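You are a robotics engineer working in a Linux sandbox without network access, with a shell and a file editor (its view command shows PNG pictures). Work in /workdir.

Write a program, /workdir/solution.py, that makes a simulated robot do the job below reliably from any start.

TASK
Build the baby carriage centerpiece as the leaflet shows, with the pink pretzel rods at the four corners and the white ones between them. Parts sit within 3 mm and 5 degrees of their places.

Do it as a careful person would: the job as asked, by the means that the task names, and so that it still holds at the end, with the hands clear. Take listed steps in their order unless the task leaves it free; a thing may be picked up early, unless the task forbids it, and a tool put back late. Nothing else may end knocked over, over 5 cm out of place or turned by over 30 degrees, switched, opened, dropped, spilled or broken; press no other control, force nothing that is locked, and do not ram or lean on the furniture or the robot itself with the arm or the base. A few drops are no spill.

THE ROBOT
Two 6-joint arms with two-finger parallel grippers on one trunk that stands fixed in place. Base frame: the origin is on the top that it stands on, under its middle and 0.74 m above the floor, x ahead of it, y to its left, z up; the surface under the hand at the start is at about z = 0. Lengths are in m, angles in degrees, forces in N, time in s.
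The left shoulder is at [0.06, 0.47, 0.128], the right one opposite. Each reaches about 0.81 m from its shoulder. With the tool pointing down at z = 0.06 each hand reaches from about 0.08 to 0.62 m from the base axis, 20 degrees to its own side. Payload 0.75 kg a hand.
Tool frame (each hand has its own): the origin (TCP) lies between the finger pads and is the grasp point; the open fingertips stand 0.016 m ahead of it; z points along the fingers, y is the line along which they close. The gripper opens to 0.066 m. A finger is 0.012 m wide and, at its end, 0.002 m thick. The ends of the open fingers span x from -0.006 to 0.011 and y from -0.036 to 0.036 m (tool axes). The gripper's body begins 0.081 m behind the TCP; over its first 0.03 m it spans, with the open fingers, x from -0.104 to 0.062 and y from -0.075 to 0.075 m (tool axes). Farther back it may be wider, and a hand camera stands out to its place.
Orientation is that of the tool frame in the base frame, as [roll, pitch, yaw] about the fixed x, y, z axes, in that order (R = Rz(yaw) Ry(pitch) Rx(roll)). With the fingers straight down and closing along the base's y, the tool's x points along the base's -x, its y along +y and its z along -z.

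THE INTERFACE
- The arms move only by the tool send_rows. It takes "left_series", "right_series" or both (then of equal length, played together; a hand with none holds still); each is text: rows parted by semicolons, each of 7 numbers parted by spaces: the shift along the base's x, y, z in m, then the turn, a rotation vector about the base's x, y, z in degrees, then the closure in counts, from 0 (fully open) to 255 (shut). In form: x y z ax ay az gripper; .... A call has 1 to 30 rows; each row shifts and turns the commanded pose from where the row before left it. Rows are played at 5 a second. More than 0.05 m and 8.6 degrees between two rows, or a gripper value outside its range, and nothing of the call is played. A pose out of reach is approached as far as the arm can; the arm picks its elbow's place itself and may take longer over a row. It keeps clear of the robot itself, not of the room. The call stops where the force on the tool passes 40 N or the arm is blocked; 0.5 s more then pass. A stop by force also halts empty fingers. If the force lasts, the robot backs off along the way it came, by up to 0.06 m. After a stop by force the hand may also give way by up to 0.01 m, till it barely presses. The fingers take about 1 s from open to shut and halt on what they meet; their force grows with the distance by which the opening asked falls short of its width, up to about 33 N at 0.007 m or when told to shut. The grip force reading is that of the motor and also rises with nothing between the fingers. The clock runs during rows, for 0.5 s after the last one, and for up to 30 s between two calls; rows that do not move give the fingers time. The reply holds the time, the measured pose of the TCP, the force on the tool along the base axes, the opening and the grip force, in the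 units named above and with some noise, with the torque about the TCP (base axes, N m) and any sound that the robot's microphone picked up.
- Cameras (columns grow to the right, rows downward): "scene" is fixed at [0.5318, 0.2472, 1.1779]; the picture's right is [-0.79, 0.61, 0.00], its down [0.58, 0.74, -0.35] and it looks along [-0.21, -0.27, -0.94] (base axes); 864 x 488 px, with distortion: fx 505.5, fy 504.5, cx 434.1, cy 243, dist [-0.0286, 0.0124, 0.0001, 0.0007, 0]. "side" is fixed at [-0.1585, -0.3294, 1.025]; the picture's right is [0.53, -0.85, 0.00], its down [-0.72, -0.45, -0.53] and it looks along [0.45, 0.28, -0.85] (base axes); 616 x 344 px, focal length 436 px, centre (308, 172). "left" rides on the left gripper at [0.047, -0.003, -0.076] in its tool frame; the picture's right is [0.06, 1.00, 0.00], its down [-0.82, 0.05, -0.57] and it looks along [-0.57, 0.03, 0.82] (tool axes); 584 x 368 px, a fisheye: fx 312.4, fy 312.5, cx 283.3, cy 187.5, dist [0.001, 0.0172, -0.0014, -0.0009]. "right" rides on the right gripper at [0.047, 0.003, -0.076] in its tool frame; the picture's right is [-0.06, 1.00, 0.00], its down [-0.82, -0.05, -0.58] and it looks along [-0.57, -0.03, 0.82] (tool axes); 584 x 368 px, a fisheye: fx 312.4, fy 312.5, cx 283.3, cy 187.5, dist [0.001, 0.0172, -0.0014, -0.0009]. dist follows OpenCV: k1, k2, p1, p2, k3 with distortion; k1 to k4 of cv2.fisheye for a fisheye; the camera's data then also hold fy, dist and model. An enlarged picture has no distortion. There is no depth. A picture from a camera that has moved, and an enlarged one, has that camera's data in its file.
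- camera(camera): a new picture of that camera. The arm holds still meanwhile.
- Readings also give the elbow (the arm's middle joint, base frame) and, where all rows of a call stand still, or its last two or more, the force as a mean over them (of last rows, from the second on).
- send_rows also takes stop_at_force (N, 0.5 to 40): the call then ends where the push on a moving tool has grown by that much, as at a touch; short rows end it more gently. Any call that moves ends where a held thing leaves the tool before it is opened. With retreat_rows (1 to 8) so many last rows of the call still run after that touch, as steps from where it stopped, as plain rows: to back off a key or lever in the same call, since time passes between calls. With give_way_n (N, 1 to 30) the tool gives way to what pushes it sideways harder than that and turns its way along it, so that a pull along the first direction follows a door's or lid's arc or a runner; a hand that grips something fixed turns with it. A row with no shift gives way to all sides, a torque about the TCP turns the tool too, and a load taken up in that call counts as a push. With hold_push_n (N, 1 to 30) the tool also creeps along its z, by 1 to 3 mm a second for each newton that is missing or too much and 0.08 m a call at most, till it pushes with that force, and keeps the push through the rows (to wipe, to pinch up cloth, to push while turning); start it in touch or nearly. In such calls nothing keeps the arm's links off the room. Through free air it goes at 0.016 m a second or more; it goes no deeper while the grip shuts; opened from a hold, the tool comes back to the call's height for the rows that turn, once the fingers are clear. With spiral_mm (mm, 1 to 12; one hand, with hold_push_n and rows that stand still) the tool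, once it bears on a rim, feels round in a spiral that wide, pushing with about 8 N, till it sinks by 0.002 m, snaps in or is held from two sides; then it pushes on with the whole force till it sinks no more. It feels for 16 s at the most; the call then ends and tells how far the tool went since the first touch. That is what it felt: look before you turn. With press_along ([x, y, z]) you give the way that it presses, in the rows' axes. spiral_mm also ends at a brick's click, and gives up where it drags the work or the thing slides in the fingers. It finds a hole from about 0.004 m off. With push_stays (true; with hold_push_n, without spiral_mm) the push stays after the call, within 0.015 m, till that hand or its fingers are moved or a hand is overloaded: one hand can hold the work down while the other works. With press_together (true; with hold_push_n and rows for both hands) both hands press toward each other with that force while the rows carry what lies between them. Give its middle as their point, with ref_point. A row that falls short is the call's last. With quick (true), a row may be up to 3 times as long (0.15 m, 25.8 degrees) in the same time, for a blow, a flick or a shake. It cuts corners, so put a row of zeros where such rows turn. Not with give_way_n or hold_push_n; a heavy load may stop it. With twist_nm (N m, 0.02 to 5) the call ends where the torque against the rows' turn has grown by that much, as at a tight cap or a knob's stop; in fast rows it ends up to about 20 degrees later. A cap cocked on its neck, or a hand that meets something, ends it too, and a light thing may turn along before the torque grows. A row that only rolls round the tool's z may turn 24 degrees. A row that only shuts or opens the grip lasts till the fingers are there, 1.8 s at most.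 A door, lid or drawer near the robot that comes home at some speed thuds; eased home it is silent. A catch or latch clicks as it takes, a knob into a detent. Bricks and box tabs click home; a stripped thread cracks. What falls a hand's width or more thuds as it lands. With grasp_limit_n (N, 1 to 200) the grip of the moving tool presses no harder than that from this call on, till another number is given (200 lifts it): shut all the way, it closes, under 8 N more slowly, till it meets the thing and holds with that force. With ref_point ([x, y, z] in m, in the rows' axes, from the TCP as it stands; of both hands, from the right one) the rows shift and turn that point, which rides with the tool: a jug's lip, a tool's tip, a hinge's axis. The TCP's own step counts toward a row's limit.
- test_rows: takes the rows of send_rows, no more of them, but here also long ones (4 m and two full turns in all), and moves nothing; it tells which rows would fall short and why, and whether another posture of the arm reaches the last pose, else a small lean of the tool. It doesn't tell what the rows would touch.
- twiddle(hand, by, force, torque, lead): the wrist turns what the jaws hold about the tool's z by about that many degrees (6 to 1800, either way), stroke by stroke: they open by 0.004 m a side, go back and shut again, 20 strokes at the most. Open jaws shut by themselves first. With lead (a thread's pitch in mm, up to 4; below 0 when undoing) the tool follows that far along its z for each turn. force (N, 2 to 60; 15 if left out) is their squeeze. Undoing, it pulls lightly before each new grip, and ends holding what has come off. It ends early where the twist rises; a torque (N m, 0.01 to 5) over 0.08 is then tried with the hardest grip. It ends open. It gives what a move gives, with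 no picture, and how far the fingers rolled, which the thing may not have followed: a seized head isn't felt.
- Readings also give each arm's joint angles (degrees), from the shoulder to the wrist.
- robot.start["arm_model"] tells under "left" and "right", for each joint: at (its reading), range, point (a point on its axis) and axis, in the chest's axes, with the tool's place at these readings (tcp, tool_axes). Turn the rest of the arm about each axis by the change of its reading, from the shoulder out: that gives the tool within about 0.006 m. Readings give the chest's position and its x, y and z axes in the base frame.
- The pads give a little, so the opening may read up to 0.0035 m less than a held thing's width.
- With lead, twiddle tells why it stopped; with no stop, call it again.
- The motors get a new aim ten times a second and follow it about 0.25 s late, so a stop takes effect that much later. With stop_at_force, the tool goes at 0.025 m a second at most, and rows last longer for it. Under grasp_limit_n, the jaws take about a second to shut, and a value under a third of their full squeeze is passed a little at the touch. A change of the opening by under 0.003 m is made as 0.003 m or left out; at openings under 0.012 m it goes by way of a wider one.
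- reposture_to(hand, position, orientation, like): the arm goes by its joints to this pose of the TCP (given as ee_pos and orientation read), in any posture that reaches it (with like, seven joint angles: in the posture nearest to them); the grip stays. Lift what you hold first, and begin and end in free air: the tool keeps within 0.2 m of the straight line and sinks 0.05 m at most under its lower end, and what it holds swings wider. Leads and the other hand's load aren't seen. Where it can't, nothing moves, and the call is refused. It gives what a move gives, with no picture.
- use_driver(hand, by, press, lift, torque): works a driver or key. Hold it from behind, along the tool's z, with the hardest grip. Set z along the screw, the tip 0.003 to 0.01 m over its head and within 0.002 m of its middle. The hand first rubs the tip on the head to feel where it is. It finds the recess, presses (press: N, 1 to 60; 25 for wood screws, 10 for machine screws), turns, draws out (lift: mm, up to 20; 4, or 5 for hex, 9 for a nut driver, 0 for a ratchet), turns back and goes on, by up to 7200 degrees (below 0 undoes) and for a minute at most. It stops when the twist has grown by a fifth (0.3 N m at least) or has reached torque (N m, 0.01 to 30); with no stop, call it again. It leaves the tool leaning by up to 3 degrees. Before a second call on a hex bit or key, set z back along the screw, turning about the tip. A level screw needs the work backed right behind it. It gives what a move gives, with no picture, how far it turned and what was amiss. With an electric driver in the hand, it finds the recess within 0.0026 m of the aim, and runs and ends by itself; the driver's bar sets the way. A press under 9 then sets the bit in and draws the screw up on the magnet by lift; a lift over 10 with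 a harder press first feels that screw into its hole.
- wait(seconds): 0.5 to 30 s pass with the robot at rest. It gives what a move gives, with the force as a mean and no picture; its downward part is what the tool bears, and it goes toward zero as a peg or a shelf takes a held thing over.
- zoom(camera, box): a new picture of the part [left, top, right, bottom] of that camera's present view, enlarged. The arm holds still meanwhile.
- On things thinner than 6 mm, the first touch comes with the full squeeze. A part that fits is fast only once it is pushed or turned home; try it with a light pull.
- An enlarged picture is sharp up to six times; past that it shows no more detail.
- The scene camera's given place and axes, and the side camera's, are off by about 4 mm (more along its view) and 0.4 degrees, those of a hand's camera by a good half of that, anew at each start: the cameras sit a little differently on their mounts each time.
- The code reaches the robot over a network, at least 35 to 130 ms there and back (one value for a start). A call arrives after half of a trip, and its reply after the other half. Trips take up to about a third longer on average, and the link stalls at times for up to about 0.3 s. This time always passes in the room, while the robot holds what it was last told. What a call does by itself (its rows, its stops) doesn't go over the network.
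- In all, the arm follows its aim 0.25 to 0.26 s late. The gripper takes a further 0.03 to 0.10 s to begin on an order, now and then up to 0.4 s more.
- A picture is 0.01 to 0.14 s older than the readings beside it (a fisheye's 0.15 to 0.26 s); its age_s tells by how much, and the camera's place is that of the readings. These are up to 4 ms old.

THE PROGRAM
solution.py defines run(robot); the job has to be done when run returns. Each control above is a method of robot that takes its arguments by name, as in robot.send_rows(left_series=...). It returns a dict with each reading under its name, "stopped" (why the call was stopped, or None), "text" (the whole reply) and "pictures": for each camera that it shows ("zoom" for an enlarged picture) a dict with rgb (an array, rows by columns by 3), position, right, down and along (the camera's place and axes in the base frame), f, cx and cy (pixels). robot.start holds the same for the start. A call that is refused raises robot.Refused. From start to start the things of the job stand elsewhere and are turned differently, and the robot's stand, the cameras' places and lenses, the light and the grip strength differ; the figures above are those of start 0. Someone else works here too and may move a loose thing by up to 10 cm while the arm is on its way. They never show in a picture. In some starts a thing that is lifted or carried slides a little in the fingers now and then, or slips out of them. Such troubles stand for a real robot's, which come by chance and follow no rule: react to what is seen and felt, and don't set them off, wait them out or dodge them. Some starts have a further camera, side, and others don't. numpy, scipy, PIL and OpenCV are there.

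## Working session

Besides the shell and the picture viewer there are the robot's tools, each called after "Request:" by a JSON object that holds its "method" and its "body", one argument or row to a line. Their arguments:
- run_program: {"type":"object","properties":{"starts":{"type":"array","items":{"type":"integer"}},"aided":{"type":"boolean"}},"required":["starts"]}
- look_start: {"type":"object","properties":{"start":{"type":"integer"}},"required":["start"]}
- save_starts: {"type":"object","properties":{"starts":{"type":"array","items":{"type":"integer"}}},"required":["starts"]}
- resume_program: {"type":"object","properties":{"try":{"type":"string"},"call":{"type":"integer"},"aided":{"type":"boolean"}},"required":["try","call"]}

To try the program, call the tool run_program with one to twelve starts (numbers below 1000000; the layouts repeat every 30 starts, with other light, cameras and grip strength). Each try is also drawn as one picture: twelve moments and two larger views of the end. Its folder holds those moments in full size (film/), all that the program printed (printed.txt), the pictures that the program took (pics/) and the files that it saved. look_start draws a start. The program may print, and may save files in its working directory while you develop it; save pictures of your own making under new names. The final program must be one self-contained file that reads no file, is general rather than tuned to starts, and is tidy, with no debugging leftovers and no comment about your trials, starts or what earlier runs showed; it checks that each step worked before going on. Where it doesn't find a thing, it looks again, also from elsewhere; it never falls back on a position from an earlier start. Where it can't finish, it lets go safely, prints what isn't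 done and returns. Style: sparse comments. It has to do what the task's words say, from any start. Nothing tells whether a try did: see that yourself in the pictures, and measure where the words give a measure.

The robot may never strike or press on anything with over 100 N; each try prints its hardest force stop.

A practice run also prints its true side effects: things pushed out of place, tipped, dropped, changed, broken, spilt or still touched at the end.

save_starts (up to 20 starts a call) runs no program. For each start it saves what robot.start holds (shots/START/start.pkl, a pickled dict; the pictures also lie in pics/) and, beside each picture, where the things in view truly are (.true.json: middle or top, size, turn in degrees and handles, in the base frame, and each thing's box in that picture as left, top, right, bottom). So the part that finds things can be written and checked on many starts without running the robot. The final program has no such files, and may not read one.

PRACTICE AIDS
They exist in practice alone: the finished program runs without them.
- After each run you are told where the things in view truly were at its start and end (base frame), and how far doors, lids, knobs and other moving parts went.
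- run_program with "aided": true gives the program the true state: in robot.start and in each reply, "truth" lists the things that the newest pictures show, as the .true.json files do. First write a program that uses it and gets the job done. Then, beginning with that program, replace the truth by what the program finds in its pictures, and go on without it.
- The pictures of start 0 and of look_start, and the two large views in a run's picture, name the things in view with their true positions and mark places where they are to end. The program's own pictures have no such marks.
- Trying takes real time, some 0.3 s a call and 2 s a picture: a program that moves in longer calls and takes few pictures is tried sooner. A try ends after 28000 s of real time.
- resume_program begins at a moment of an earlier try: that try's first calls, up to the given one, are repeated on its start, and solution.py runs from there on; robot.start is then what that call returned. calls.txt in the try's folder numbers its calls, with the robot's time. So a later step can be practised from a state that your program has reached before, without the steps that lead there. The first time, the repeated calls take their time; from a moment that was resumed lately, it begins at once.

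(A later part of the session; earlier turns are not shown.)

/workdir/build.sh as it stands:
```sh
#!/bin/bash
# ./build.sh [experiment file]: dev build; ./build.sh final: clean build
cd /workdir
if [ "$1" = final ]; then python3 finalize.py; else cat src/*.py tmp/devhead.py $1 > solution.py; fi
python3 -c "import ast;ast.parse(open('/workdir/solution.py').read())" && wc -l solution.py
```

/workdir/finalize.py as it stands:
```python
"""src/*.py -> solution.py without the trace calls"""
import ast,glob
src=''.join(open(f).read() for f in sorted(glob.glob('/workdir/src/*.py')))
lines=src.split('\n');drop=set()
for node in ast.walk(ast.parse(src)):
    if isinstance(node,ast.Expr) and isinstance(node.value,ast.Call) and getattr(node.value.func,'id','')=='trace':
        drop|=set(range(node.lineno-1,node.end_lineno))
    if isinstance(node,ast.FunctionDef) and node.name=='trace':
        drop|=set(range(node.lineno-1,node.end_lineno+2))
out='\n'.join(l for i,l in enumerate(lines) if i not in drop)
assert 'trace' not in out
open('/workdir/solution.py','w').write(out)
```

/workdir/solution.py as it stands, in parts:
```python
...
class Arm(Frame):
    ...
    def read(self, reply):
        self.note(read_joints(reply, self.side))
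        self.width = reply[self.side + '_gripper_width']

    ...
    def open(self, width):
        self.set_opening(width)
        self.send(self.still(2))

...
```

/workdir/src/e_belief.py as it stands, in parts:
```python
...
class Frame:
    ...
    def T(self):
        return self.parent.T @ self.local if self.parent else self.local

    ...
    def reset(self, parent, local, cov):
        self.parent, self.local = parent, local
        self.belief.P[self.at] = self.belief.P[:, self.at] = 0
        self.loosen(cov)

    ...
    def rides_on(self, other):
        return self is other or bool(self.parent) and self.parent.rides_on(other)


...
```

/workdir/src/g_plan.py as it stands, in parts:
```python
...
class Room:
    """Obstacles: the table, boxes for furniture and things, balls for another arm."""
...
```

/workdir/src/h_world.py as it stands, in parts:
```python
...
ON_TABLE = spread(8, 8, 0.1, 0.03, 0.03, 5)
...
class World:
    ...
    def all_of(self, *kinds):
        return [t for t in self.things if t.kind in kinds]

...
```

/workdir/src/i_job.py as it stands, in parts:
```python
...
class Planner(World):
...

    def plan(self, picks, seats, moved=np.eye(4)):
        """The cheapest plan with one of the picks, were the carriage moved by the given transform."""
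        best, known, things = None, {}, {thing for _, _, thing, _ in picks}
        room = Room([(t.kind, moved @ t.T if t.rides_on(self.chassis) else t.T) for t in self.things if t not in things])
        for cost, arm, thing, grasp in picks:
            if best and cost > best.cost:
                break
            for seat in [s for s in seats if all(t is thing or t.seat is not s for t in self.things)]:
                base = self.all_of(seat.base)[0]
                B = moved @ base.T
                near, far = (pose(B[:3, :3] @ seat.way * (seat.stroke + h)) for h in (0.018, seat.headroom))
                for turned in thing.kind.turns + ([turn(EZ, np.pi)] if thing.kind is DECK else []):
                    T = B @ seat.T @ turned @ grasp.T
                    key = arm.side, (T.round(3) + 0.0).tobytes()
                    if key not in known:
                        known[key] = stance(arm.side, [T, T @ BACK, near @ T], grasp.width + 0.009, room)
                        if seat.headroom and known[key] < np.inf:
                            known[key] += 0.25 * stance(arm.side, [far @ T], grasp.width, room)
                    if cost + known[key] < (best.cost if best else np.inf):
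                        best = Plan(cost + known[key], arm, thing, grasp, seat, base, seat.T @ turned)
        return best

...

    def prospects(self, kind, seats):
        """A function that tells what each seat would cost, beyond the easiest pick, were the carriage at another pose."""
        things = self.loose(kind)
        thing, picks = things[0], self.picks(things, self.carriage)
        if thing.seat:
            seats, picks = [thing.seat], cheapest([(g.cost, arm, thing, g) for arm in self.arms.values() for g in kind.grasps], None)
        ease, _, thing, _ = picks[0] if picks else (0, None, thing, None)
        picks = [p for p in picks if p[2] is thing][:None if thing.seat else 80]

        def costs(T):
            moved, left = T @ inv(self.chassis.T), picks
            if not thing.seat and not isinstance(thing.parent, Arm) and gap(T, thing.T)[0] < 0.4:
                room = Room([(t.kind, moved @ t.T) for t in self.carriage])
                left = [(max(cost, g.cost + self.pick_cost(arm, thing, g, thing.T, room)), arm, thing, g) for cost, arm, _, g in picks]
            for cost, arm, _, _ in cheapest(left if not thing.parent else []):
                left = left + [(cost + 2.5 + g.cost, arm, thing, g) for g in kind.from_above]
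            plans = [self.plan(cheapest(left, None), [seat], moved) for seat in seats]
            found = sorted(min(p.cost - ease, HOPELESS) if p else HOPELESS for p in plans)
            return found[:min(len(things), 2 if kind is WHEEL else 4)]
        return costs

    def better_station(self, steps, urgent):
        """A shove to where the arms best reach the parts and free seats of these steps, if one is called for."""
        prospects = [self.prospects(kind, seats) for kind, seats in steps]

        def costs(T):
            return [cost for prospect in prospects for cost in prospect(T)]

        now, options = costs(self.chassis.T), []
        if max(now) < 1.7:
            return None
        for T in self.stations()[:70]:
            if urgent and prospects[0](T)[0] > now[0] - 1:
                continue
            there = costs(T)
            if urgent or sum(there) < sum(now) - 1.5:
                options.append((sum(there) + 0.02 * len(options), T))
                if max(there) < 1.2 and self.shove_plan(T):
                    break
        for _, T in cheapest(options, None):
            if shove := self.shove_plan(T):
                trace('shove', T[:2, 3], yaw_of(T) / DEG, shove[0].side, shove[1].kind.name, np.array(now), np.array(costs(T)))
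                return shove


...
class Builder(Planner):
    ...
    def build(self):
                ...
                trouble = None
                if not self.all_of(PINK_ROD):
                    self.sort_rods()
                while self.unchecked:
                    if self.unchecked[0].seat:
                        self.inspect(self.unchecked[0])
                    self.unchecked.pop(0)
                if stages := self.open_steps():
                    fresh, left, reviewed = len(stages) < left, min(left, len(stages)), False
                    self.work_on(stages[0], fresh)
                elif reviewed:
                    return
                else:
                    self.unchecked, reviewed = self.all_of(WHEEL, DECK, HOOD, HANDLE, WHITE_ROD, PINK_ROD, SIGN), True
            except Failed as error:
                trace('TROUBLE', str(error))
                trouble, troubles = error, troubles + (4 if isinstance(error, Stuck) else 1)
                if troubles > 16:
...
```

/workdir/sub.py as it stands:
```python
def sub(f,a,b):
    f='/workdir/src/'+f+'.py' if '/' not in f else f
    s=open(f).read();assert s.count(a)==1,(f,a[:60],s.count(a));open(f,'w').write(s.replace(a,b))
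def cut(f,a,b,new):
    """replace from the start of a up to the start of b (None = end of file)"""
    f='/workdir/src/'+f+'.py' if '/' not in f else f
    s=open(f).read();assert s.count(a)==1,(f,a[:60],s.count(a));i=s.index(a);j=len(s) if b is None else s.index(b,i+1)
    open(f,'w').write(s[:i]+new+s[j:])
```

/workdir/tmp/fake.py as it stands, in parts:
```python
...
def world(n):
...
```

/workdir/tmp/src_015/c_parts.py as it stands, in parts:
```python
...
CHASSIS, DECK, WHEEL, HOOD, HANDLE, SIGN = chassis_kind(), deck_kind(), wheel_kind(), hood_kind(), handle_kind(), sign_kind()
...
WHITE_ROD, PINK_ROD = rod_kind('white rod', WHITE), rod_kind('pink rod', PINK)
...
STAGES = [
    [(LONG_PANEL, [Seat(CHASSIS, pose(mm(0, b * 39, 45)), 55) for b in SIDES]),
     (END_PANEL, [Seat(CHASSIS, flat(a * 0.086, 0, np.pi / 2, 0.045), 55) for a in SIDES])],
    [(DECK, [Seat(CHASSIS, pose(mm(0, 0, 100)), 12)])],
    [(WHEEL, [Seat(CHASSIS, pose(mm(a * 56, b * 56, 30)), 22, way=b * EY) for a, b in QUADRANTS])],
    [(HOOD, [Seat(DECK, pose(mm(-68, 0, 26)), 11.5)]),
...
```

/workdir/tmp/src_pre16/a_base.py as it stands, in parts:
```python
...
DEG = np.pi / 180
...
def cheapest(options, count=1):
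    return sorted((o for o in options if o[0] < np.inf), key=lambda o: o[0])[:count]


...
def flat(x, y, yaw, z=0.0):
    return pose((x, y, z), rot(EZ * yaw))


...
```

```bash
cd /workdir && cat > tmp/t44.py <<'E'
import sys; sys.path.insert(0,'tmp')
from fake import *
w=world(3)
ch=w.chassis;deck=w.all_of(DECK)[0]
def seat(t,s): t.reset(w.all_of(s.base)[0],s.T,0*ON_TABLE);t.seat,t.placed,t.home=s,s.T,True
for st in STAGES[:3]:
    for k,seats in st:
        for t,s in zip(w.all_of(k),seats): seat(t,s)
for k,seats in STAGES[3][:2]: seat(w.all_of(k)[0],seats[0])
arm=w.arms['right'];pinks=w.all_of(PINK_ROD);whites=w.all_of(WHITE_ROD)
WS,PS=STAGES[3][2][1],STAGES[3][3][1]
def costs(fill,S):
    o=[]
    for s in S:
        sv=[(t,t.parent,t.local) for t in whites+pinks]
        for t,u in zip(whites+pinks[1:],[u for u in fill if u is not s]): seat(t,u)
        p=w.plan(cheapest([(g.cost,arm,pinks[0],g) for g in PINK_ROD.grasps],None),[s])
        o.append(f'{p.cost:4.1f}/{np.arccos(-p.grasp.T[2,2])/DEG:2.0f}' if p else ' inf   ')
        for t,a,b in sv: t.reset(a,b,0*ON_TABLE);t.seat=None;t.home=False
    return ' '.join(o)
for x,y,a in [(.2,0,45),(.2,0,-135),(.24,0,45),(.24,0,-135),(.24,-.04,45),(.24,-.04,-135),(.22,-.03,27),(.22,-.03,-153),(.24,-.04,0),(.24,-.04,180),(.24,-.04,90),(.24,-.04,-90),(.26,-.08,45),(.26,-.08,-135)]:
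    ch.local=flat(x,y,a*DEG)
    print(x,y,a,'| W none',costs([],WS),'| W all',costs(WS,WS),'| P none',costs([],PS),'| P w',costs(WS,PS),'| P all',costs(WS+PS,PS),flush=True)
E
./py tmp/t44.py; cat tmp/f2.txt | tail -3; tail -1 tmp/f3.txt
```

```text
0.2 0 45 | W none  0.1/15  0.4/15  0.7/30  0.8/30 | W all  0.1/15  0.4/15  0.7/30  0.8/30 | P none  0.1/15  0.4/15  0.7/30  1.0/30 | P w  0.1/15  0.8/15  1.6/30  3.3/45 | P all  0.1/15  0.8/15  1.6/30  4.0/30
0.2 0 -135 | W none  0.7/30  0.4/15  0.1/15  0.1/15 | W all  0.7/30  0.4/15  0.1/15  0.1/15 | P none  0.7/30  0.4/15  0.1/15  0.1/15 | P w  2.0/30  1.0/15  0.1/15  0.1/15 | P all  2.0/30  1.0/15  0.1/15  0.1/15
0.24 0 45 | W none  0.3/15  0.7/30  0.7/30  1.0/30 | W all  0.3/15  0.7/30  0.7/30  1.0/30 | P none  0.1/15  0.7/30  0.8/30  2.0/45 | P w  0.2/15  1.0/30  1.6/30  3.2/45 | P all  0.2/15  1.0/30  1.6/30  3.2/45
0.24 0 -135 | W none  0.7/30  0.7/15  0.1/15  0.1/15 | W all  0.7/30  0.7/15  0.1/15  0.1/15 | P none  0.7/30  0.7/30  0.1/15  0.1/15 | P w  2.1/30  1.6/30  0.2/15  0.1/15 | P all  2.1/30  1.6/30  0.2/15  0.1/15
0.24 -0.04 45 | W none  0.1/15  0.1/15  0.6/15  0.7/30 | W all  0.1/15  0.1/15  0.6/15  0.7/30 | P none  0.1/15  0.1/15  0.7/30  0.7/30 | P w  0.1/15  0.2/15  1.6/30  1.9/30 | P all  0.1/15  0.2/15  1.6/30  1.9/30
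0.24 -0.04 -135 | W none  0.2/15  0.1/15  0.1/15  0.1/15 | W all  0.2/15  0.1/15  0.1/15  0.1/15 | P none  0.5/15  0.1/15  0.1/15  0.1/15 | P w  1.4/30  0.7/15  0.1/15  0.1/15 | P all  1.4/30  0.7/15  0.1/15  0.1/15
0.22 -0.03 27 | W none  0.1/15  0.1/15  0.7/30  0.7/30 | W all  0.1/15  0.1/15  0.7/30  0.7/30 | P none  0.1/15  0.2/15  0.4/15  0.7/30 | P w  0.1/15  0.3/15  0.9/30  2.1/45 | P all  0.1/15  0.3/15  0.9/30  2.1/45
0.22 -0.03 -153 | W none  0.2/15  0.1/15  0.1/15  0.1/15 | W all  0.2/15  0.1/15  0.1/15  0.1/15 | P none  0.7/30  0.1/15  0.1/15  0.1/15 | P w  0.9/30  0.3/15  0.1/15  0.1/15 | P all  0.9/30  0.3/15  0.1/15  0.1/15
0.24 -0.04 0 | W none  0.1/15  0.1/15  0.7/30  0.4/15 | W all  0.1/15  0.1/15  0.7/30  0.4/15 | P none  0.1/15  0.4/15  0.1/15  0.7/30 | P w  0.1/15  0.4/15  0.2/15  0.9/30 | P all  0.1/15  0.4/15  0.2/15  0.9/30
0.24 -0.04 180 | W none  0.1/15  0.4/15  0.1/15  0.1/15 | W all  0.1/15  0.4/15  0.1/15  0.1/15 | P none  0.7/30  0.1/15  0.2/15  0.1/15 | P w  0.9/30  0.1/15  0.2/15  0.1/15 | P all  0.9/30  0.1/15  0.2/15  0.1/15
0.24 -0.04 90 | W none  0.1/15  0.6/15  0.1/15  0.7/30 | W all  0.1/15  0.6/15  0.1/15  0.7/30 | P none  0.1/15  0.1/15  0.7/30  0.7/30 | P w  0.2/15  0.1/15  1.9/30  1.6/30 | P all  0.2/15  0.1/15  1.9/30  1.6/30
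0.24 -0.04 -90 | W none  0.2/15  0.1/15  0.1/15  0.1/15 | W all  0.2/15  0.1/15  0.1/15  0.1/15 | P none  0.1/15  0.5/15  0.1/15  0.1/15 | P w  0.7/15  1.3/30  0.1/15  0.1/15 | P all  0.7/15  1.3/30  0.1/15  0.1/15
0.26 -0.08 45 | W none  0.1/15  0.1/15  0.1/15  0.4/15 | W all  0.1/15  0.1/15  0.1/15  0.4/15 | P none  0.1/15  0.1/15  0.2/15  0.7/30 | P w  0.1/15  0.1/15  1.0/15  1.6/30 | P all  0.1/15  0.1/15  1.0/15  1.6/30
0.26 -0.08 -135 | W none  0.1/15  0.1/15  0.1/15  0.1/15 | W all  0.1/15  0.1/15  0.1/15  0.1/15 | P none  0.1/15  0.1/15  0.1/15  0.1/15 | P w  0.9/30  0.4/15  0.1/15  0.1/15 | P all  0.9/30  0.4/15  0.1/15  0.1/15
4 49s <l chas 0.24,-0.00,-135> ll0.0 ll0.3 el0.0 el0.1 dr0.1 <l deck 0.31,0.02,-117> wl0.6 wl0.7 <l deck 0.26,0.03,45> wl0.7 wl2.1 <l deck 0.24,-0.00,-135> hr0.3 hr1.2 wr0.1 wr0.1 wr0.7 wr0.7 pr0.2 pr0.3 pr1.5 pr1.8 sr0.3 parked
7 164s <l chas 0.24,-0.00,-135> ll0.0 ll0.3 el0.0 el0.1 dr0.0 <l deck 0.30,0.03,-117> wl0.7 wl0.7 <l deck 0.28,-0.00,45> wl0.7 wl2.2 <l deck 0.20,-0.00,45> hr0.0 hr1.4 wr0.1 wr0.4 wr0.7 wr0.8 pr0.1 pr0.7 pr1.5 <r hood 0.22,-0.03,-153> pr0.1 sr0.3 parked
9 41s ll0.0 ll0.1 el0.0 el0.4 dr0.0 <l deck 0.32,-0.00,63> wl0.6 wl0.8 <r deck 0.26,-0.03,-135> wl1.0 wl1.6 hr0.3 hr1.3 wr0.1 wr0.4 wr0.7 wr0.7 pr0.1 pr0.3 pr1.9 pr3.3 sr0.3 parked
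17 58s <l chas 0.25,-0.00,45> ll0.0 ll0.4 el0.0 el0.1 dr0.0 <l deck 0.32,0.02,63> wl0.7 wl0.7 <l deck 0.27,0.03,-117> wl0.7 wl1.1 <l deck 0.25,-0.00,45> hr0.5 <r deck 0.27,-0.03,-135> hr1.6 wr0.1 wr0.5 wr0.7 wr0.8 pr0.1 pr0.6 pr1.3 pr3.3 sr0.3 parked
```

```bash
cd /workdir && pkill -f fake.py; cat > tmp/e2.py <<'E'
from sub import *
sub('i_job','''    def plan(self, picks, seats, moved=np.eye(4)):
        """The cheapest plan with one of the picks, were the carriage moved by the given transform."""
        best, known, things = None, {}, {thing for _, _, thing, _ in picks}
        room = Room([(t.kind, moved @ t.T if t.rides_on(self.chassis) else t.T) for t in self.things if t not in things])
''','''    def plan(self, picks, seats, moved=np.eye(4), earlier=()):
        """The cheapest plan with one of the picks, were the carriage moved by the given transform and the earlier steps done."""
        best, known, things = None, {}, {thing for _, _, thing, _ in picks}
        room = Room([(t.kind, moved @ t.T if t.rides_on(self.chassis) else t.T) for t in self.things if t not in things]
                    + [(kind, moved @ self.all_of(s.base)[0].T @ s.T) for kind, filled in earlier for s in filled])
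''')
sub('i_job','def prospects(self, kind, seats):','def prospects(self, kind, seats, earlier):')
sub('i_job','[seat], moved) for seat in seats]','[seat], moved, earlier) for seat in seats]')
sub('i_job','[self.prospects(kind, seats) for kind, seats in steps]','[self.prospects(*step, steps[:k]) for k, step in enumerate(steps)]')
sub('i_job','''                    fresh, left, reviewed = len(stages) < left, min(left, len(stages)), False
''','''                    count = sum(map(len, stages))
                    fresh, left, reviewed = count < left, min(left, count), False
''')
E
./py tmp/e2.py; (./py tmp/fake.py 3 0 1 7 9 14 > tmp/f2.txt 2>&1 &); timeout 570 ./py tmp/fake.py 18 15 16 17 19 10 > tmp/f3.txt 2>&1; cat tmp/f2.txt tmp/f3.txt
```

```text
3 73s <l chas 0.24,-0.00,-135> ll0.0 ll0.3 el0.0 el0.1 dr0.0 <l deck 0.32,-0.00,-117> wl0.8 wl0.9 <r deck 0.30,-0.03,63> wl0.8 wl1.0 <l deck 0.18,-0.03,27> hr0.0 hr1.1 wr0.1 wr0.1 wr0.5 wr0.6 pr0.2 pr0.3 pr0.4 pr1.0 sr0.4 parked
0 68s <l chas 0.24,-0.00,-135> ll0.0 ll0.3 el0.0 el0.1 dr0.0 <r deck 0.30,-0.03,-117> wl0.6 wl1.0 <r deck 0.30,-0.03,63> wl0.6 wl1.0 <r deck 0.24,-0.06,-135> hr1.4 hr1.2 wr0.1 wr0.1 wr0.1 wr0.1 pr0.1 pr0.1 pr0.5 pr1.1 sr0.1 parked
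1 66s <l chas 0.24,-0.00,-135> ll0.0 ll0.3 el0.0 el0.1 dr0.0 <l deck 0.30,0.03,-117> wl0.7 wl0.7 <l deck 0.26,0.03,45> wl0.7 wl2.1 <l deck 0.22,-0.03,27> hr0.0 <r deck 0.22,-0.03,-153> hr2.1 wr0.1 wr0.1 wr0.1 wr0.2 pr0.1 pr0.2 pr0.3 pr0.8 sr0.3 parked
7 63s <l chas 0.24,-0.00,-135> ll0.0 ll0.3 el0.0 el0.1 dr0.0 <l deck 0.30,0.03,-117> wl0.7 wl0.7 <l deck 0.28,-0.00,45> wl0.7 wl2.2 <r deck 0.22,-0.03,-153> hr0.1 hr1.2 wr0.1 wr0.1 wr0.1 wr0.2 pr0.1 pr0.3 pr0.4 pr1.2 sr0.3 parked
9 69s ll0.0 ll0.1 el0.0 el0.4 dr0.0 <l deck 0.32,-0.00,63> wl0.6 wl0.8 <r deck 0.26,-0.03,-135> wl1.0 wl1.6 <r deck 0.22,-0.03,27> hr0.1 hr1.3 wr0.1 wr0.1 wr0.1 wr0.2 pr0.1 pr0.2 pr0.2 pr0.8 sr0.3 parked
14 91s <l chas 0.24,-0.00,45> ll0.0 ll0.3 el0.0 el0.1 dr0.0 <l deck 0.32,-0.00,63> wl0.6 wl0.8 <l deck 0.26,0.03,-135> wl0.7 wl2.1 <l deck 0.24,-0.00,27> hr0.2 <l deck 0.32,-0.00,63> hl3.5 <l deck 0.22,-0.03,27> wr0.1 wr0.1 wr0.1 wr0.2 pr0.1 pr0.2 pr0.3 pr0.8 sr0.3 parked
18 100s <l chas 0.24,-0.00,45> ll0.0 ll0.3 el0.0 el0.1 dr0.0 <l deck 0.32,-0.00,63> wl0.6 wl0.9 <r deck 0.26,-0.03,-135> wl1.2 wl1.6 <r deck 0.22,-0.03,27> <r deck 0.22,-0.03,-153> hr1.6 <r deck 0.22,-0.03,27> hr3.1 wr0.1 wr0.1 wr0.1 wr0.2 pr0.1 pr0.3 pr0.4 pr1.2 sr0.3 parked
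15 66s <l chas 0.24,-0.00,-135> ll0.0 ll0.3 el0.0 el0.1 dr0.0 <l deck 0.30,0.03,-117> wl0.7 wl0.7 <l deck 0.26,0.03,45> wl0.7 wl2.1 <r deck 0.22,-0.03,-153> hr0.1 <r deck 0.22,-0.03,63> hr1.4 wr0.1 wr0.2 wr0.4 wr0.7 pr0.1 pr0.3 pr1.3 pr1.6 sr0.3 parked
16 98s <l chas 0.24,-0.00,45> ll0.0 ll0.3 el0.0 el0.1 dr0.0 <l deck 0.32,-0.00,63> wl0.6 wl0.8 <l deck 0.26,0.03,-135> wl0.7 wl2.1 <r deck 0.22,-0.03,27> hr0.1 hr3.7 wr0.1 wr0.1 wr0.1 wr0.2 pr0.1 pr0.2 pr0.3 pr0.8 sr0.3 parked
17 84s <l chas 0.25,-0.00,45> ll0.0 ll0.4 el0.0 el0.1 dr0.0 <l deck 0.32,0.02,63> wl0.7 wl0.7 <l deck 0.27,0.03,-117> wl0.7 wl1.1 <l deck 0.25,-0.00,27> hr0.3 <r deck 0.27,-0.03,27> hr2.6 wr0.1 wr0.1 wr0.5 wr0.7 pr0.1 pr0.3 pr0.7 pr1.4 sr0.3 parked
19 75s <l chas 0.23,-0.00,45> ll0.0 ll0.2 el0.0 el0.1 dr0.0 <l deck 0.21,0.03,81> wl1.0 wl1.0 <l deck 0.21,0.03,-99> wl1.0 wl1.0 <l deck 0.18,-0.05,-153> hr0.0 hr3.1 wr0.1 wr0.1 wr0.1 wr0.1 pr0.1 pr0.2 pr0.2 pr0.8 sr0.3 parked
10 75s <l chas 0.24,-0.00,45> ll0.0 ll0.3 el0.0 el0.1 dr0.0 <l deck 0.22,0.03,81> wl0.8 wl1.2 <l deck 0.22,0.03,-99> wl1.0 wl1.3 <l deck 0.20,-0.06,-135> hr0.0 hr4.5 wr0.1 wr0.1 wr0.1 wr0.3 pr0.1 pr0.2 pr0.7 pr1.5 sr0.2 parked
```

```bash
cd /workdir && pkill -f fake.py; ./build.sh tmp/x_job.py; cp -r src tmp/src_016; wc -l solution.py; ./py -c "import ast;ast.parse(open('solution.py').read())"
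```

```text
2425 solution.py
2425 solution.py
```

Request:
{"method": "run_program", "body": {
  "starts": [13,18,32,35,3,16]
}}

```text
start 13: the program ran to its end; ended at 2621 s after 1567 calls; force stops 3, the hardest at 50 N; side effects: none; picture: runs/016_start13/film.png
truly, at the start (base frame, m): carriage chassis middle [0.215, -0.028, 0.056], turned 175.0 degrees; long side panel middle [0.381, 0.24, 0.035], turned -112.0 degrees; short end panel middle [0.351, 0.306, 0.035], turned -112.0 degrees; long side panel middle [0.43, 0.221, 0.035], turned -112.0 degrees; short end panel middle [0.314, 0.213, 0.035], turned -112.0 degrees; carriage wheel middle [0.261, 0.336, 0.035], turned -112.0 degrees; carriage wheel middle [0.228, 0.253, 0.035], turned -112.0 degrees; carriage wheel middle [0.303, 0.32, 0.035], turned -112.0 degrees; carriage wheel middle [0.27, 0.236, 0.035], turned -112.0 degrees; carriage deck middle [0.507, -0.33, 0.026], turned 14.0 degrees; carriage hood middle [0.384, -0.115, 0.03], turned -85.0 degrees; carriage handle middle [0.211, -0.434, 0.019], turned 97.0 degrees; heart sign middle [0.344, -0.326, 0.113], turned -96.0 degrees; pink pretzel rod middle [0.249, -0.286, 0.073], turned -96.0 degrees; white pretzel rod middle [0.293, -0.29, 0.073], turned -96.0 degrees; pink pretzel rod middle [0.289, -0.33, 0.073], turned -96.0 degrees
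truly, at the end (base frame, m): carriage chassis middle [0.182, -0.034, 0.056], turned -132.0 degrees; long side panel middle [0.152, -0.008, 0.072], turned -132.0 degrees; short end panel middle [0.124, -0.098, 0.072], turned -42.0 degrees; long side panel middle [0.21, -0.06, 0.072], turned 48.0 degrees; short end panel middle [0.239, 0.03, 0.072], turned -41.0 degrees; carriage wheel middle [0.177, 0.046, 0.029], turned 48.0 degrees; carriage wheel middle [0.261, -0.03, 0.029], turned -132.0 degrees; carriage wheel middle [0.101, -0.037, 0.029], turned 48.0 degrees; carriage wheel middle [0.186, -0.113, 0.029], turned 48.0 degrees; carriage deck middle [0.181, -0.034, 0.126], turned -132.0 degrees; carriage hood middle [0.227, 0.017, 0.156], turned -132.0 degrees; carriage handle middle [0.211, -0.434, 0.019], turned 97.0 degrees; heart sign middle [0.169, -0.049, 0.211], turned -132.0 degrees; pink pretzel rod middle [0.119, -0.055, 0.171], turned -177.0 degrees; white pretzel rod middle [0.142, -0.026, 0.171], turned 3.0 degrees; pink pretzel rod middle [0.168, -0.1, 0.171], turned 2.0 degrees
Stopped: there is no way to fit the handle.
Not in place: handle (1).
real 4117s cpu 428s calls 1567

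start 18: the program ran to its end; ended at 2773 s after 1550 calls; force stops 1, the hardest at 40 N; side effects: none; picture: runs/016_start18/film.png
truly, at the start (base frame, m): carriage chassis middle [0.353, -0.003, 0.056], turned 51.0 degrees; long side panel middle [0.347, 0.292, 0.035], turned -93.0 degrees; short end panel middle [0.298, 0.345, 0.035], turned -93.0 degrees; long side panel middle [0.399, 0.289, 0.035], turned -93.0 degrees; short end panel middle [0.293, 0.245, 0.035], turned -93.0 degrees; carriage wheel middle [0.203, 0.345, 0.035], turned -93.0 degrees; carriage wheel middle [0.198, 0.255, 0.035], turned -93.0 degrees; carriage wheel middle [0.248, 0.342, 0.035], turned -93.0 degrees; carriage wheel middle [0.243, 0.253, 0.035], turned -93.0 degrees; carriage deck middle [0.511, -0.352, 0.026], turned -17.0 degrees; carriage hood middle [0.204, -0.187, 0.03], turned -75.0 degrees; carriage handle middle [0.255, -0.51, 0.005], turned 0.0 degrees; heart sign middle [0.31, -0.323, 0.113], turned -94.0 degrees; pink pretzel rod middle [0.214, -0.286, 0.073], turned -94.0 degrees; white pretzel rod middle [0.257, -0.289, 0.073], turned -94.0 degrees; pink pretzel rod middle [0.255, -0.329, 0.073], turned -94.0 degrees
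truly, at the end (base frame, m): carriage chassis middle [0.22, -0.032, 0.056], turned 25.0 degrees; long side panel middle [0.204, 0.004, 0.072], turned 25.0 degrees; long side panel middle [0.236, -0.068, 0.072], turned -155.0 degrees; carriage wheel middle [0.295, -0.061, 0.029], turned -155.0 degrees; carriage wheel middle [0.247, 0.042, 0.029], turned -155.0 degrees; carriage wheel middle [0.193, -0.106, 0.029], turned -155.0 degrees; carriage wheel middle [0.145, -0.004, 0.029], turned 25.0 degrees; carriage deck middle [0.22, -0.032, 0.126], turned -155.0 degrees; carriage hood middle [0.281, -0.003, 0.156], turned -155.0 degrees; carriage handle middle [0.255, -0.51, 0.005], turned 0.0 degrees; heart sign middle [0.202, -0.04, 0.211], turned -155.0 degrees; pink pretzel rod middle [0.182, -0.087, 0.171], turned 175.0 degrees; white pretzel rod middle [0.236, -0.025, 0.171], turned 10.0 degrees; pink pretzel rod middle [0.153, -0.025, 0.171], turned 9.0 degrees; white pretzel rod middle [0.167, -0.056, 0.171], turned -155.0 degrees; white pretzel rod middle [0.187, -0.01, 0.171], turned -53.0 degrees
Stopped: there is no way to fit the handle.
Not in place: handle (1).
real 3768s cpu 391s calls 1550

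start 32: the program ran to its end; ended at 2190 s after 1374 calls; force stops 0; side effects: none; picture: runs/016_start32/film.png
truly, at the start (base frame, m): carriage chassis middle [0.281, -0.009, 0.056], turned -131.0 degrees; long side panel middle [0.341, 0.262, 0.035], turned -89.0 degrees; short end panel middle [0.288, 0.311, 0.035], turned -89.0 degrees; long side panel middle [0.393, 0.263, 0.035], turned -89.0 degrees; short end panel middle [0.29, 0.211, 0.035], turned -89.0 degrees; carriage wheel middle [0.193, 0.303, 0.035], turned -89.0 degrees; carriage wheel middle [0.195, 0.213, 0.035], turned -89.0 degrees; carriage wheel middle [0.238, 0.304, 0.035], turned -89.0 degrees; carriage wheel middle [0.24, 0.214, 0.035], turned -89.0 degrees; carriage deck middle [0.609, -0.362, 0.026], turned -152.0 degrees; carriage hood middle [0.4, -0.192, 0.03], turned -85.0 degrees; carriage handle middle [0.227, -0.197, 0.005], turned -104.0 degrees; heart sign middle [0.339, -0.376, 0.113], turned -96.0 degrees; pink pretzel rod middle [0.243, -0.338, 0.073], turned -94.0 degrees; white pretzel rod middle [0.291, -0.339, 0.073], turned -95.0 degrees; pink pretzel rod middle [0.284, -0.378, 0.073], turned -93.0 degrees
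truly, at the end (base frame, m): carriage chassis middle [0.218, -0.029, 0.056], turned -154.0 degrees; long side panel middle [0.201, 0.007, 0.072], turned -154.0 degrees; short end panel middle [0.295, 0.008, 0.072], turned -64.0 degrees; long side panel middle [0.234, -0.064, 0.072], turned -154.0 degrees; short end panel middle [0.14, -0.066, 0.072], turned -64.0 degrees; carriage wheel middle [0.293, -0.056, 0.029], turned -154.0 degrees; carriage wheel middle [0.143, -0.002, 0.029], turned -154.0 degrees; carriage wheel middle [0.192, -0.104, 0.029], turned -154.0 degrees; carriage wheel middle [0.244, 0.046, 0.029], turned 26.0 degrees; carriage deck middle [0.218, -0.029, 0.126], turned -154.0 degrees; carriage hood middle [0.278, 0.001, 0.156], turned -154.0 degrees; carriage handle middle [0.125, -0.075, 0.144], turned -154.0 degrees; heart sign middle [0.198, -0.039, 0.211], turned 26.0 degrees; pink pretzel rod middle [0.249, -0.051, 0.171], turned 163.0 degrees; white pretzel rod middle [0.214, -0.069, 0.171], turned -33.0 degrees; pink pretzel rod middle [0.18, -0.085, 0.171], turned -17.0 degrees
The carriage is built.
real 3363s cpu 284s calls 1374

start 35: the program ran to its end; ended at 1588 s after 1080 calls; force stops 1, the hardest at 40 N; side effects: none; picture: runs/016_start35/film.png
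truly, at the start (base frame, m): carriage chassis middle [0.359, 0.054, 0.056], turned 97.0 degrees; long side panel middle [0.4, 0.315, 0.035], turned -114.0 degrees; short end panel middle [0.372, 0.382, 0.035], turned -114.0 degrees; long side panel middle [0.447, 0.294, 0.035], turned -114.0 degrees; short end panel middle [0.332, 0.291, 0.035], turned -114.0 degrees; carriage wheel middle [0.284, 0.416, 0.035], turned -114.0 degrees; carriage wheel middle [0.247, 0.334, 0.035], turned -114.0 degrees; carriage wheel middle [0.325, 0.398, 0.035], turned -114.0 degrees; carriage wheel middle [0.288, 0.316, 0.035], turned -114.0 degrees; carriage deck middle [0.53, -0.302, 0.026], turned 179.0 degrees; carriage hood middle [0.296, -0.129, 0.03], turned -125.0 degrees; carriage handle middle [0.122, -0.175, 0.005], turned -27.0 degrees; heart sign middle [0.34, -0.281, 0.113], turned -92.0 degrees; pink pretzel rod middle [0.243, -0.247, 0.073], turned -92.0 degrees; white pretzel rod middle [0.287, -0.249, 0.073], turned -92.0 degrees; pink pretzel rod middle [0.286, -0.289, 0.073], turned -92.0 degrees
truly, at the end (base frame, m): carriage chassis middle [0.187, 0.093, 0.056], turned 44.0 degrees; long side panel middle [0.214, 0.065, 0.072], turned -136.0 degrees; short end panel middle [0.125, 0.033, 0.072], turned -46.0 degrees; carriage wheel middle [0.188, 0.172, 0.029], turned 44.0 degrees; carriage wheel middle [0.247, 0.335, 0.036], turned -114.0 degrees; carriage wheel middle [0.107, 0.094, 0.029], turned 44.0 degrees; carriage wheel middle [0.124, 0.141, 0.006], turned 93.0 degrees; carriage deck middle [0.186, 0.093, 0.126], turned -137.0 degrees; carriage hood middle [0.296, -0.129, 0.03], turned -125.0 degrees; carriage handle middle [0.122, -0.175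, 0.005], turned -27.0 degrees; heart sign middle [0.34, -0.281, 0.113], turned -92.0 degrees; pink pretzel rod middle [0.243, -0.247, 0.073], turned -92.0 degrees; white pretzel rod middle [0.287, -0.249, 0.073], turned -92.0 degrees; pink pretzel rod middle [0.286, -0.289, 0.073], turned -92.0 degrees; white pretzel rod middle [0.242, -0.287, 0.073], turned -92.0 degrees; white pretzel rod middle [0.284, -0.329, 0.073], turned -92.0 degrees
Stopped: the wheel is not where it was.
Not in place: wheel (2), hood (1), handle (1), white rod (4), pink rod (4), sign (1).
real 2314s cpu 186s calls 1080

start 3: the program ran to its end; ended at 2350 s after 1388 calls; force stops 0; side effects: none; picture: runs/016_start3/film.png
truly, at the start (base frame, m): carriage chassis middle [0.316, -0.039, 0.056], turned 140.0 degrees; long side panel middle [0.296, 0.247, 0.035], turned -77.0 degrees; short end panel middle [0.234, 0.284, 0.035], turned -77.0 degrees; long side panel middle [0.347, 0.258, 0.035], turned -77.0 degrees; short end panel middle [0.257, 0.186, 0.035], turned -77.0 degrees; carriage wheel middle [0.143, 0.257, 0.035], turned -77.0 degrees; carriage wheel middle [0.163, 0.17, 0.035], turned -77.0 degrees; carriage wheel middle [0.186, 0.268, 0.035], turned -77.0 degrees; carriage wheel middle [0.207, 0.18, 0.035], turned -77.0 degrees; carriage deck middle [0.497, -0.265, 0.026], turned -163.0 degrees; carriage hood middle [0.319, -0.233, 0.03], turned -94.0 degrees; carriage handle middle [0.412, -0.447, 0.005], turned 35.0 degrees; heart sign middle [0.302, -0.341, 0.113], turned -90.0 degrees; pink pretzel rod middle [0.203, -0.311, 0.073], turned -90.0 degrees; white pretzel rod middle [0.247, -0.311, 0.073], turned -90.0 degrees; pink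 pretzel rod middle [0.247, -0.351, 0.073], turned -90.0 degrees
truly, at the end (base frame, m): carriage chassis middle [0.209, -0.039, 0.056], turned -135.0 degrees; long side panel middle [0.181, -0.011, 0.072], turned 45.0 degrees; short end panel middle [0.27, 0.022, 0.072], turned -45.0 degrees; long side panel middle [0.236, -0.067, 0.072], turned -135.0 degrees; short end panel middle [0.148, -0.1, 0.072], turned -45.0 degrees; carriage wheel middle [0.208, 0.04, 0.029], turned -135.0 degrees; carriage wheel middle [0.129, -0.039, 0.029], turned -135.0 degrees; carriage wheel middle [0.209, -0.118, 0.029], turned 45.0 degrees; carriage wheel middle [0.288, -0.039, 0.029], turned -135.0 degrees; carriage deck middle [0.21, -0.039, 0.126], turned -135.0 degrees; carriage hood middle [0.258, 0.009, 0.156], turned -133.0 degrees; carriage handle middle [0.137, -0.113, 0.144], turned -135.0 degrees; heart sign middle [0.195, -0.054, 0.211], turned 45.0 degrees; pink pretzel rod middle [0.192, -0.104, 0.171], turned -165.0 degrees; white pretzel rod middle [0.171, -0.029, 0.171], turned 0.0 degrees; pink pretzel rod middle [0.145, -0.057, 0.171], turned -90.0 degrees
The carriage is built.
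real 3449s cpu 316s calls 1388

start 16: the program ran to its end; ended at 1270 s after 699 calls; force stops 0; side effects: none; picture: runs/016_start16/film.png
truly, at the start (base frame, m): carriage chassis middle [0.304, 0.011, 0.056], turned 91.0 degrees; long side panel middle [0.35, 0.282, 0.035], turned -86.0 degrees; short end panel middle [0.294, 0.328, 0.035], turned -86.0 degrees; long side panel middle [0.401, 0.285, 0.035], turned -86.0 degrees; short end panel middle [0.301, 0.228, 0.035], turned -86.0 degrees; carriage wheel middle [0.2, 0.317, 0.035], turned -86.0 degrees; carriage wheel middle [0.206, 0.227, 0.035], turned -86.0 degrees; carriage wheel middle [0.245, 0.32, 0.035], turned -86.0 degrees; carriage wheel middle [0.251, 0.23, 0.035], turned -86.0 degrees; carriage deck middle [0.461, -0.333, 0.026], turned -104.0 degrees; carriage hood middle [0.363, -0.147, 0.03], turned -83.0 degrees; carriage handle middle [0.25, -0.199, 0.005], turned -95.0 degrees; heart sign middle [0.336, -0.367, 0.113], turned -93.0 degrees; pink pretzel rod middle [0.239, -0.332, 0.073], turned -93.0 degrees; white pretzel rod middle [0.283, -0.334, 0.073], turned -93.0 degrees; pink pretzel rod middle [0.281, -0.374, 0.073], turned -93.0 degrees
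truly, at the end (base frame, m): carriage chassis middle [0.266, 0.018, 0.056], turned -136.0 degrees; long side panel middle [0.293, -0.011, 0.072], turned 44.0 degrees; short end panel middle [0.205, -0.042, 0.072], turned 134.0 degrees; long side panel middle [0.239, 0.046, 0.072], turned 44.0 degrees; short end panel middle [0.327, 0.077, 0.072], turned 134.0 degrees; carriage wheel middle [0.186, 0.019, 0.029], turned 44.0 degrees; carriage wheel middle [0.268, -0.065, 0.029], turned 44.0 degrees; carriage wheel middle [0.267, 0.097, 0.029], turned 45.0 degrees; carriage wheel middle [0.346, 0.015, 0.029], turned -136.0 degrees; carriage deck middle [0.266, 0.017, 0.126], turned 44.0 degrees; carriage hood middle [0.119, -0.178, 0.03], turned 1.0 degrees; carriage handle middle [0.25, -0.199, 0.005], turned -95.0 degrees; heart sign middle [0.336, -0.367, 0.113], turned -93.0 degrees; pink pretzel rod middle [0.239, -0.332, 0.073], turned -93.0 degrees; white pretzel rod middle [0.283, -0.334, 0.073], turned -93.0 degrees; pink pretzel rod middle [0.281, -0.374, 0.073], turned -93.0 degrees
Stopped: there is no way to fit the wheel.
Not in place: wheel (1), hood (1), handle (1), white rod (4), pink rod (4), sign (1).
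real 1916s cpu 197s calls 699
```

```bash
cd /workdir; for s in 13 18; do echo "== $s"; grep -E "plan|TROUBLE|STOPPED|shove |detour|refind|moved by|touch up|census" runs/016_start$s/trace.txt | cut -c1-170; done
```

```text
== 13
21 13s plan long panel left 0.0 [  0. -39.  45.] tilt 0.0
100 137s plan long panel left 0.65 [ 0. 39. 45.] tilt 30.0
147 203s plan end panel left 0.0 [86.  0. 45.] tilt 0.0
192 310s plan end panel left 0.11 [-86.   0.  45.] tilt 15.0
233 368s plan deck right 0.0 [  0.   0. 100.] tilt 0.0
275 423s shove [0.31 0.03] -117.0 left deck [2.3  3.11] [0.99 1.04]
298 478s plan wheel left 0.67 [ 56. -56.  30.] tilt 45.0
335 553s plan wheel left 1.06 [-56. -56.  30.] tilt 45.0
371 625s shove [0.27 0.02] 45.0 left deck [12 12] [0.71 2.42]
403 702s plan wheel left 0.79 [-56.  56.  30.] tilt 45.0
435 762s plan wheel left 2.58 [56. 56. 30.] tilt 55.0
483 848s TROUBLE a pose is out of the left arm's reach
483 848s shove [ 0.24 -0.  ] 63.0 right deck [12] [2.33]
518 916s plan wheel left 2.36 [56. 56. 30.] tilt 53.41
639 1082s shove [ 0.18 -0.03] -135.0 right deck [0.   2.91 0.   0.15 0.64 0.64 0.   0.37 1.48 2.12 0.3 ] [0.11 2.61 0.   0.   0.   0.04 0.   0.05 0.46 0.92 0.2 ]
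680 1205s plan hood right 0.11 [-68.   0.  26.] tilt 15.0
719 1266s detour handle inf 2.96 [ 0.2  -0.22]
737 1315s TROUBLE the handle is not where it was
742 1324s refind scene handle 0.78
742 1324s moved by [ 1.4   0.53 -1.95  0.06 -2.1  -0.26]
742 1324s detour handle inf 2.96 [ 0.2  -0.22]
758 1360s TROUBLE the handle is not where it was
763 1370s refind scene handle 0.79
763 1370s moved by [-0.79  0.24 -1.34 -0.03 -0.3  -0.22]
763 1370s plan white rod right 0.07 [ 20. -34.   6.] tilt 15.0
826 1468s plan white rod right 0.07 [20. 34.  6.] tilt 15.0
874 1550s plan white rod right 0.07 [58.  0.  6.] tilt 15.0
942 1667s touch up white rod 0.07 0.39 0.6
971 1725s plan white rod right 0.07 [-18.   0.   6.] tilt 15.0
1053 1840s plan pink rod right 0.08 [58. 34.  6.] tilt 15.0
1152 1995s plan pink rod right 0.2 [ 58. -34.   6.] tilt 15.0
1230 2108s plan pink rod right 0.33 [-18.  34.   6.] tilt 15.0
1270 2179s plan pink rod right 1.22 [-18. -34.   6.] tilt 15.0
1385 2339s plan sign right 0.07 [20.  0. 26.] tilt 30.0
1392 STOPPED stopped in row 4 (right hand): the force on the tool passed its limit at 40 N (the reading
1394 STOPPED stopped in row 3 (right hand): the force on the tool passed its limit at 50 N (the reading
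1395 STOPPED stopped in row 4 (right hand): the force on the tool passed its limit at 47 N (the reading
1399 2372s TROUBLE the sign is not where it was
1405 2390s refind scene rod rack 0.64
1405 2390s moved by [ 2.65  2.35  0.28 -0.24  0.3   0.19]
1406 2390s plan sign right 0.07 [20.  0. 26.] tilt 30.0
1557 2576s TROUBLE there is no way to fit the handle
1563 2605s refind scene handle 0.79
1563 2605s moved by [-0.13 -0.11 -1.67 -0.22 -0.61 -0.11]
1563 2605s TROUBLE there is no way to fit the handle
1565 2605s refind scene handle 0.79
1565 2605s moved by [ 0.23  0.02  0.4  -0.02  0.17  0.04]
1565 2605s TROUBLE there is no way to fit the handle
1567 2605s refind scene handle 0.78
1567 2605s moved by [-0.45 -0.18 -0.74  0.02 -0.16  0.04]
1567 2605s TROUBLE there is no way to fit the handle
== 18
32 42s shove [ 0.24 -0.  ] 45.0 left chassis [ 0.11 12.    0.11  0.44] [0.   0.3  0.   0.11]
51 85s plan long panel left 0.0 [ 0. 39. 45.] tilt 0.0
116 173s plan long panel left 0.15 [  0. -39.  45.] tilt 15.0
155 222s plan end panel left 0.0 [86.  0. 45.] tilt 0.0
195 277s plan end panel left 0.11 [-86.   0.  45.] tilt 15.0
234 335s plan deck right 0.0 [  0.   0. 100.] tilt 0.0
277 398s shove [ 0.32 -0.  ] 63.0 left deck [1.34 5.  ] [0.65 0.83]
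303 472s plan wheel left 0.65 [56. 56. 30.] tilt 45.0
430 612s plan wheel left 0.79 [-56.  56.  30.] tilt 45.0
464 672s shove [ 0.26 -0.03] -135.0 right deck [12 12] [1.23 1.53]
501 758s touch up wheel 0.63 5.54 0.7
521 785s plan wheel left 1.24 [ 56. -56.  30.] tilt 35.0
564 886s plan wheel left 1.04 [-56. -56.  30.] tilt 45.0
671 1017s shove [ 0.2 -0. ] 27.0 right deck [12.    0.    0.    0.01  0.49  0.64  0.    0.13  1.48  1.86  0.3 ] [2.61 0.36 0.   0.   0.59 0.61 0.   0.12 0.54 1.08 0.54]
714 1137s touch up wheel 0.63 4.97 1.62
737 1179s touch up wheel 2.97 2.66 0.37
763 1240s shove [ 0.2 -0. ] -99.0 right deck [2.72 0.29 0.   0.   0.56 0.58 0.   0.12 0.53 1.06 0.51] [0.15 0.   0.   0.49 0.64 0.66 0.12 0.42 1.49 1.74 0.3 ]
807 1350s touch up wheel 3.79 2.14 0.74
832 1408s plan hood right 0.11 [-68.   0.  26.] tilt 15.0
872 1473s shove [ 0.22 -0.03] 27.0 left deck [0.   0.02 0.64 0.64 0.76 0.21 0.66 1.55 2.22 0.3 ] [0.38 0.   0.   0.06 0.1  0.   0.05 0.2  0.83 0.3 ]
915 1587s plan handle right 3.41 [89.  0.  5.] tilt 40.93
939 1618s TROUBLE the handle is not where it was
945 1628s refind scene handle 0.91
945 1628s moved by [-2.52  3.2   1.26  0.25  0.4   0.15]
945 1628s plan handle right 3.29 [89.  0.  5.] tilt 27.76
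968 1668s TROUBLE the handle is not where it was
973 1673s refind scene handle 0.72
973 1673s moved by [-0.58  1.73 -0.17  0.4  -0.57 -0.12]
973 1673s plan handle right 3.36 [89.  0.  5.] tilt 29.25
995 1724s TROUBLE the handle is not where it was
1000 1730s refind scene handle 0.21
1004 1730s refind side handle 0.5
1004 1730s moved by [-17.78  44.26  36.13  70.34  20.42 -12.03]
1004 1730s plan handle right 4.52 [89.  0.  5.] tilt 76.01
1019 1777s TROUBLE the handle is not where it was
1024 1783s refind scene handle 0.89
1024 1783s moved by [ 29.01 -39.92  35.17 -70.8  -19.89  11.66]
1024 1783s plan handle right 3.47 [89.  0.  5.] tilt 44.24
1046 1816s TROUBLE a pose is out of the right arm's reach
1046 1816s plan handle right 3.73 [89.  0.  5.] tilt 33.28
1069 1858s TROUBLE the handle is not where it was
1076 1864s refind scene handle 0.21
1078 1864s refind side handle 0.7
1078 1864s moved by [ -12.65   -6.5    51.51 -106.71   15.67   17.77]
1078 1864s plan white rod right 0.07 [20. 34.  6.] tilt 15.0
1102 1916s TROUBLE the white rod is not where it was
1108 1924s refind scene rod rack 0.63
1108 1924s moved by [-0.31 -1.21  0.2  -0.11  0.09  0.01]
1109 1924s plan white rod right 0.07 [20. 34.  6.] tilt 15.0
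1118 STOPPED stopped in row 7 (right hand): the force on the tool passed its limit at 40 N (the reading
1127 1965s TROUBLE the white rod is not where it was
1133 1972s refind scene rod rack 0.51
1133 1972s moved by [  7.85 -11.79  -0.04   0.06  -0.19  -6.21]
1136 1972s plan white rod right 0.07 [20. 34.  6.] tilt 15.0
1180 2047s plan white rod right 0.07 [58.  0.  6.] tilt 15.0
1219 2116s plan white rod right 0.15 [ 20. -34.   6.] tilt 15.0
1260 2198s plan white rod right 0.21 [-18.   0.   6.] tilt 15.0
1299 2255s census handle [0.0, 0.0]
1299 2255s TROUBLE the handle is not where it was
1306 2280s refind scene handle 0.87
1306 2280s moved by [ 29.58  39.94  20.44 106.71 -15.54 -17.85]
1306 2280s plan pink rod right 0.07 [ 58. -34.   6.] tilt 15.0
1342 2346s plan pink rod right 0.12 [58. 34.  6.] tilt 15.0
1378 2406s plan pink rod right 0.5 [-18.  34.   6.] tilt 15.0
1417 2481s plan pink rod right 1.44 [-18. -34.   6.] tilt 30.0
1464 2574s plan sign right 0.31 [20.  0. 26.] tilt 45.0
1509 2673s touch up sign 0.02 -1.01 0.67
1541 2732s TROUBLE there is no way to fit the handle
1548 2764s refind scene handle 0.89
1548 2764s moved by [-0.51  0.46  0.18  0.02  0.31 -0.13]
1548 2764s TROUBLE there is no way to fit the handle
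```

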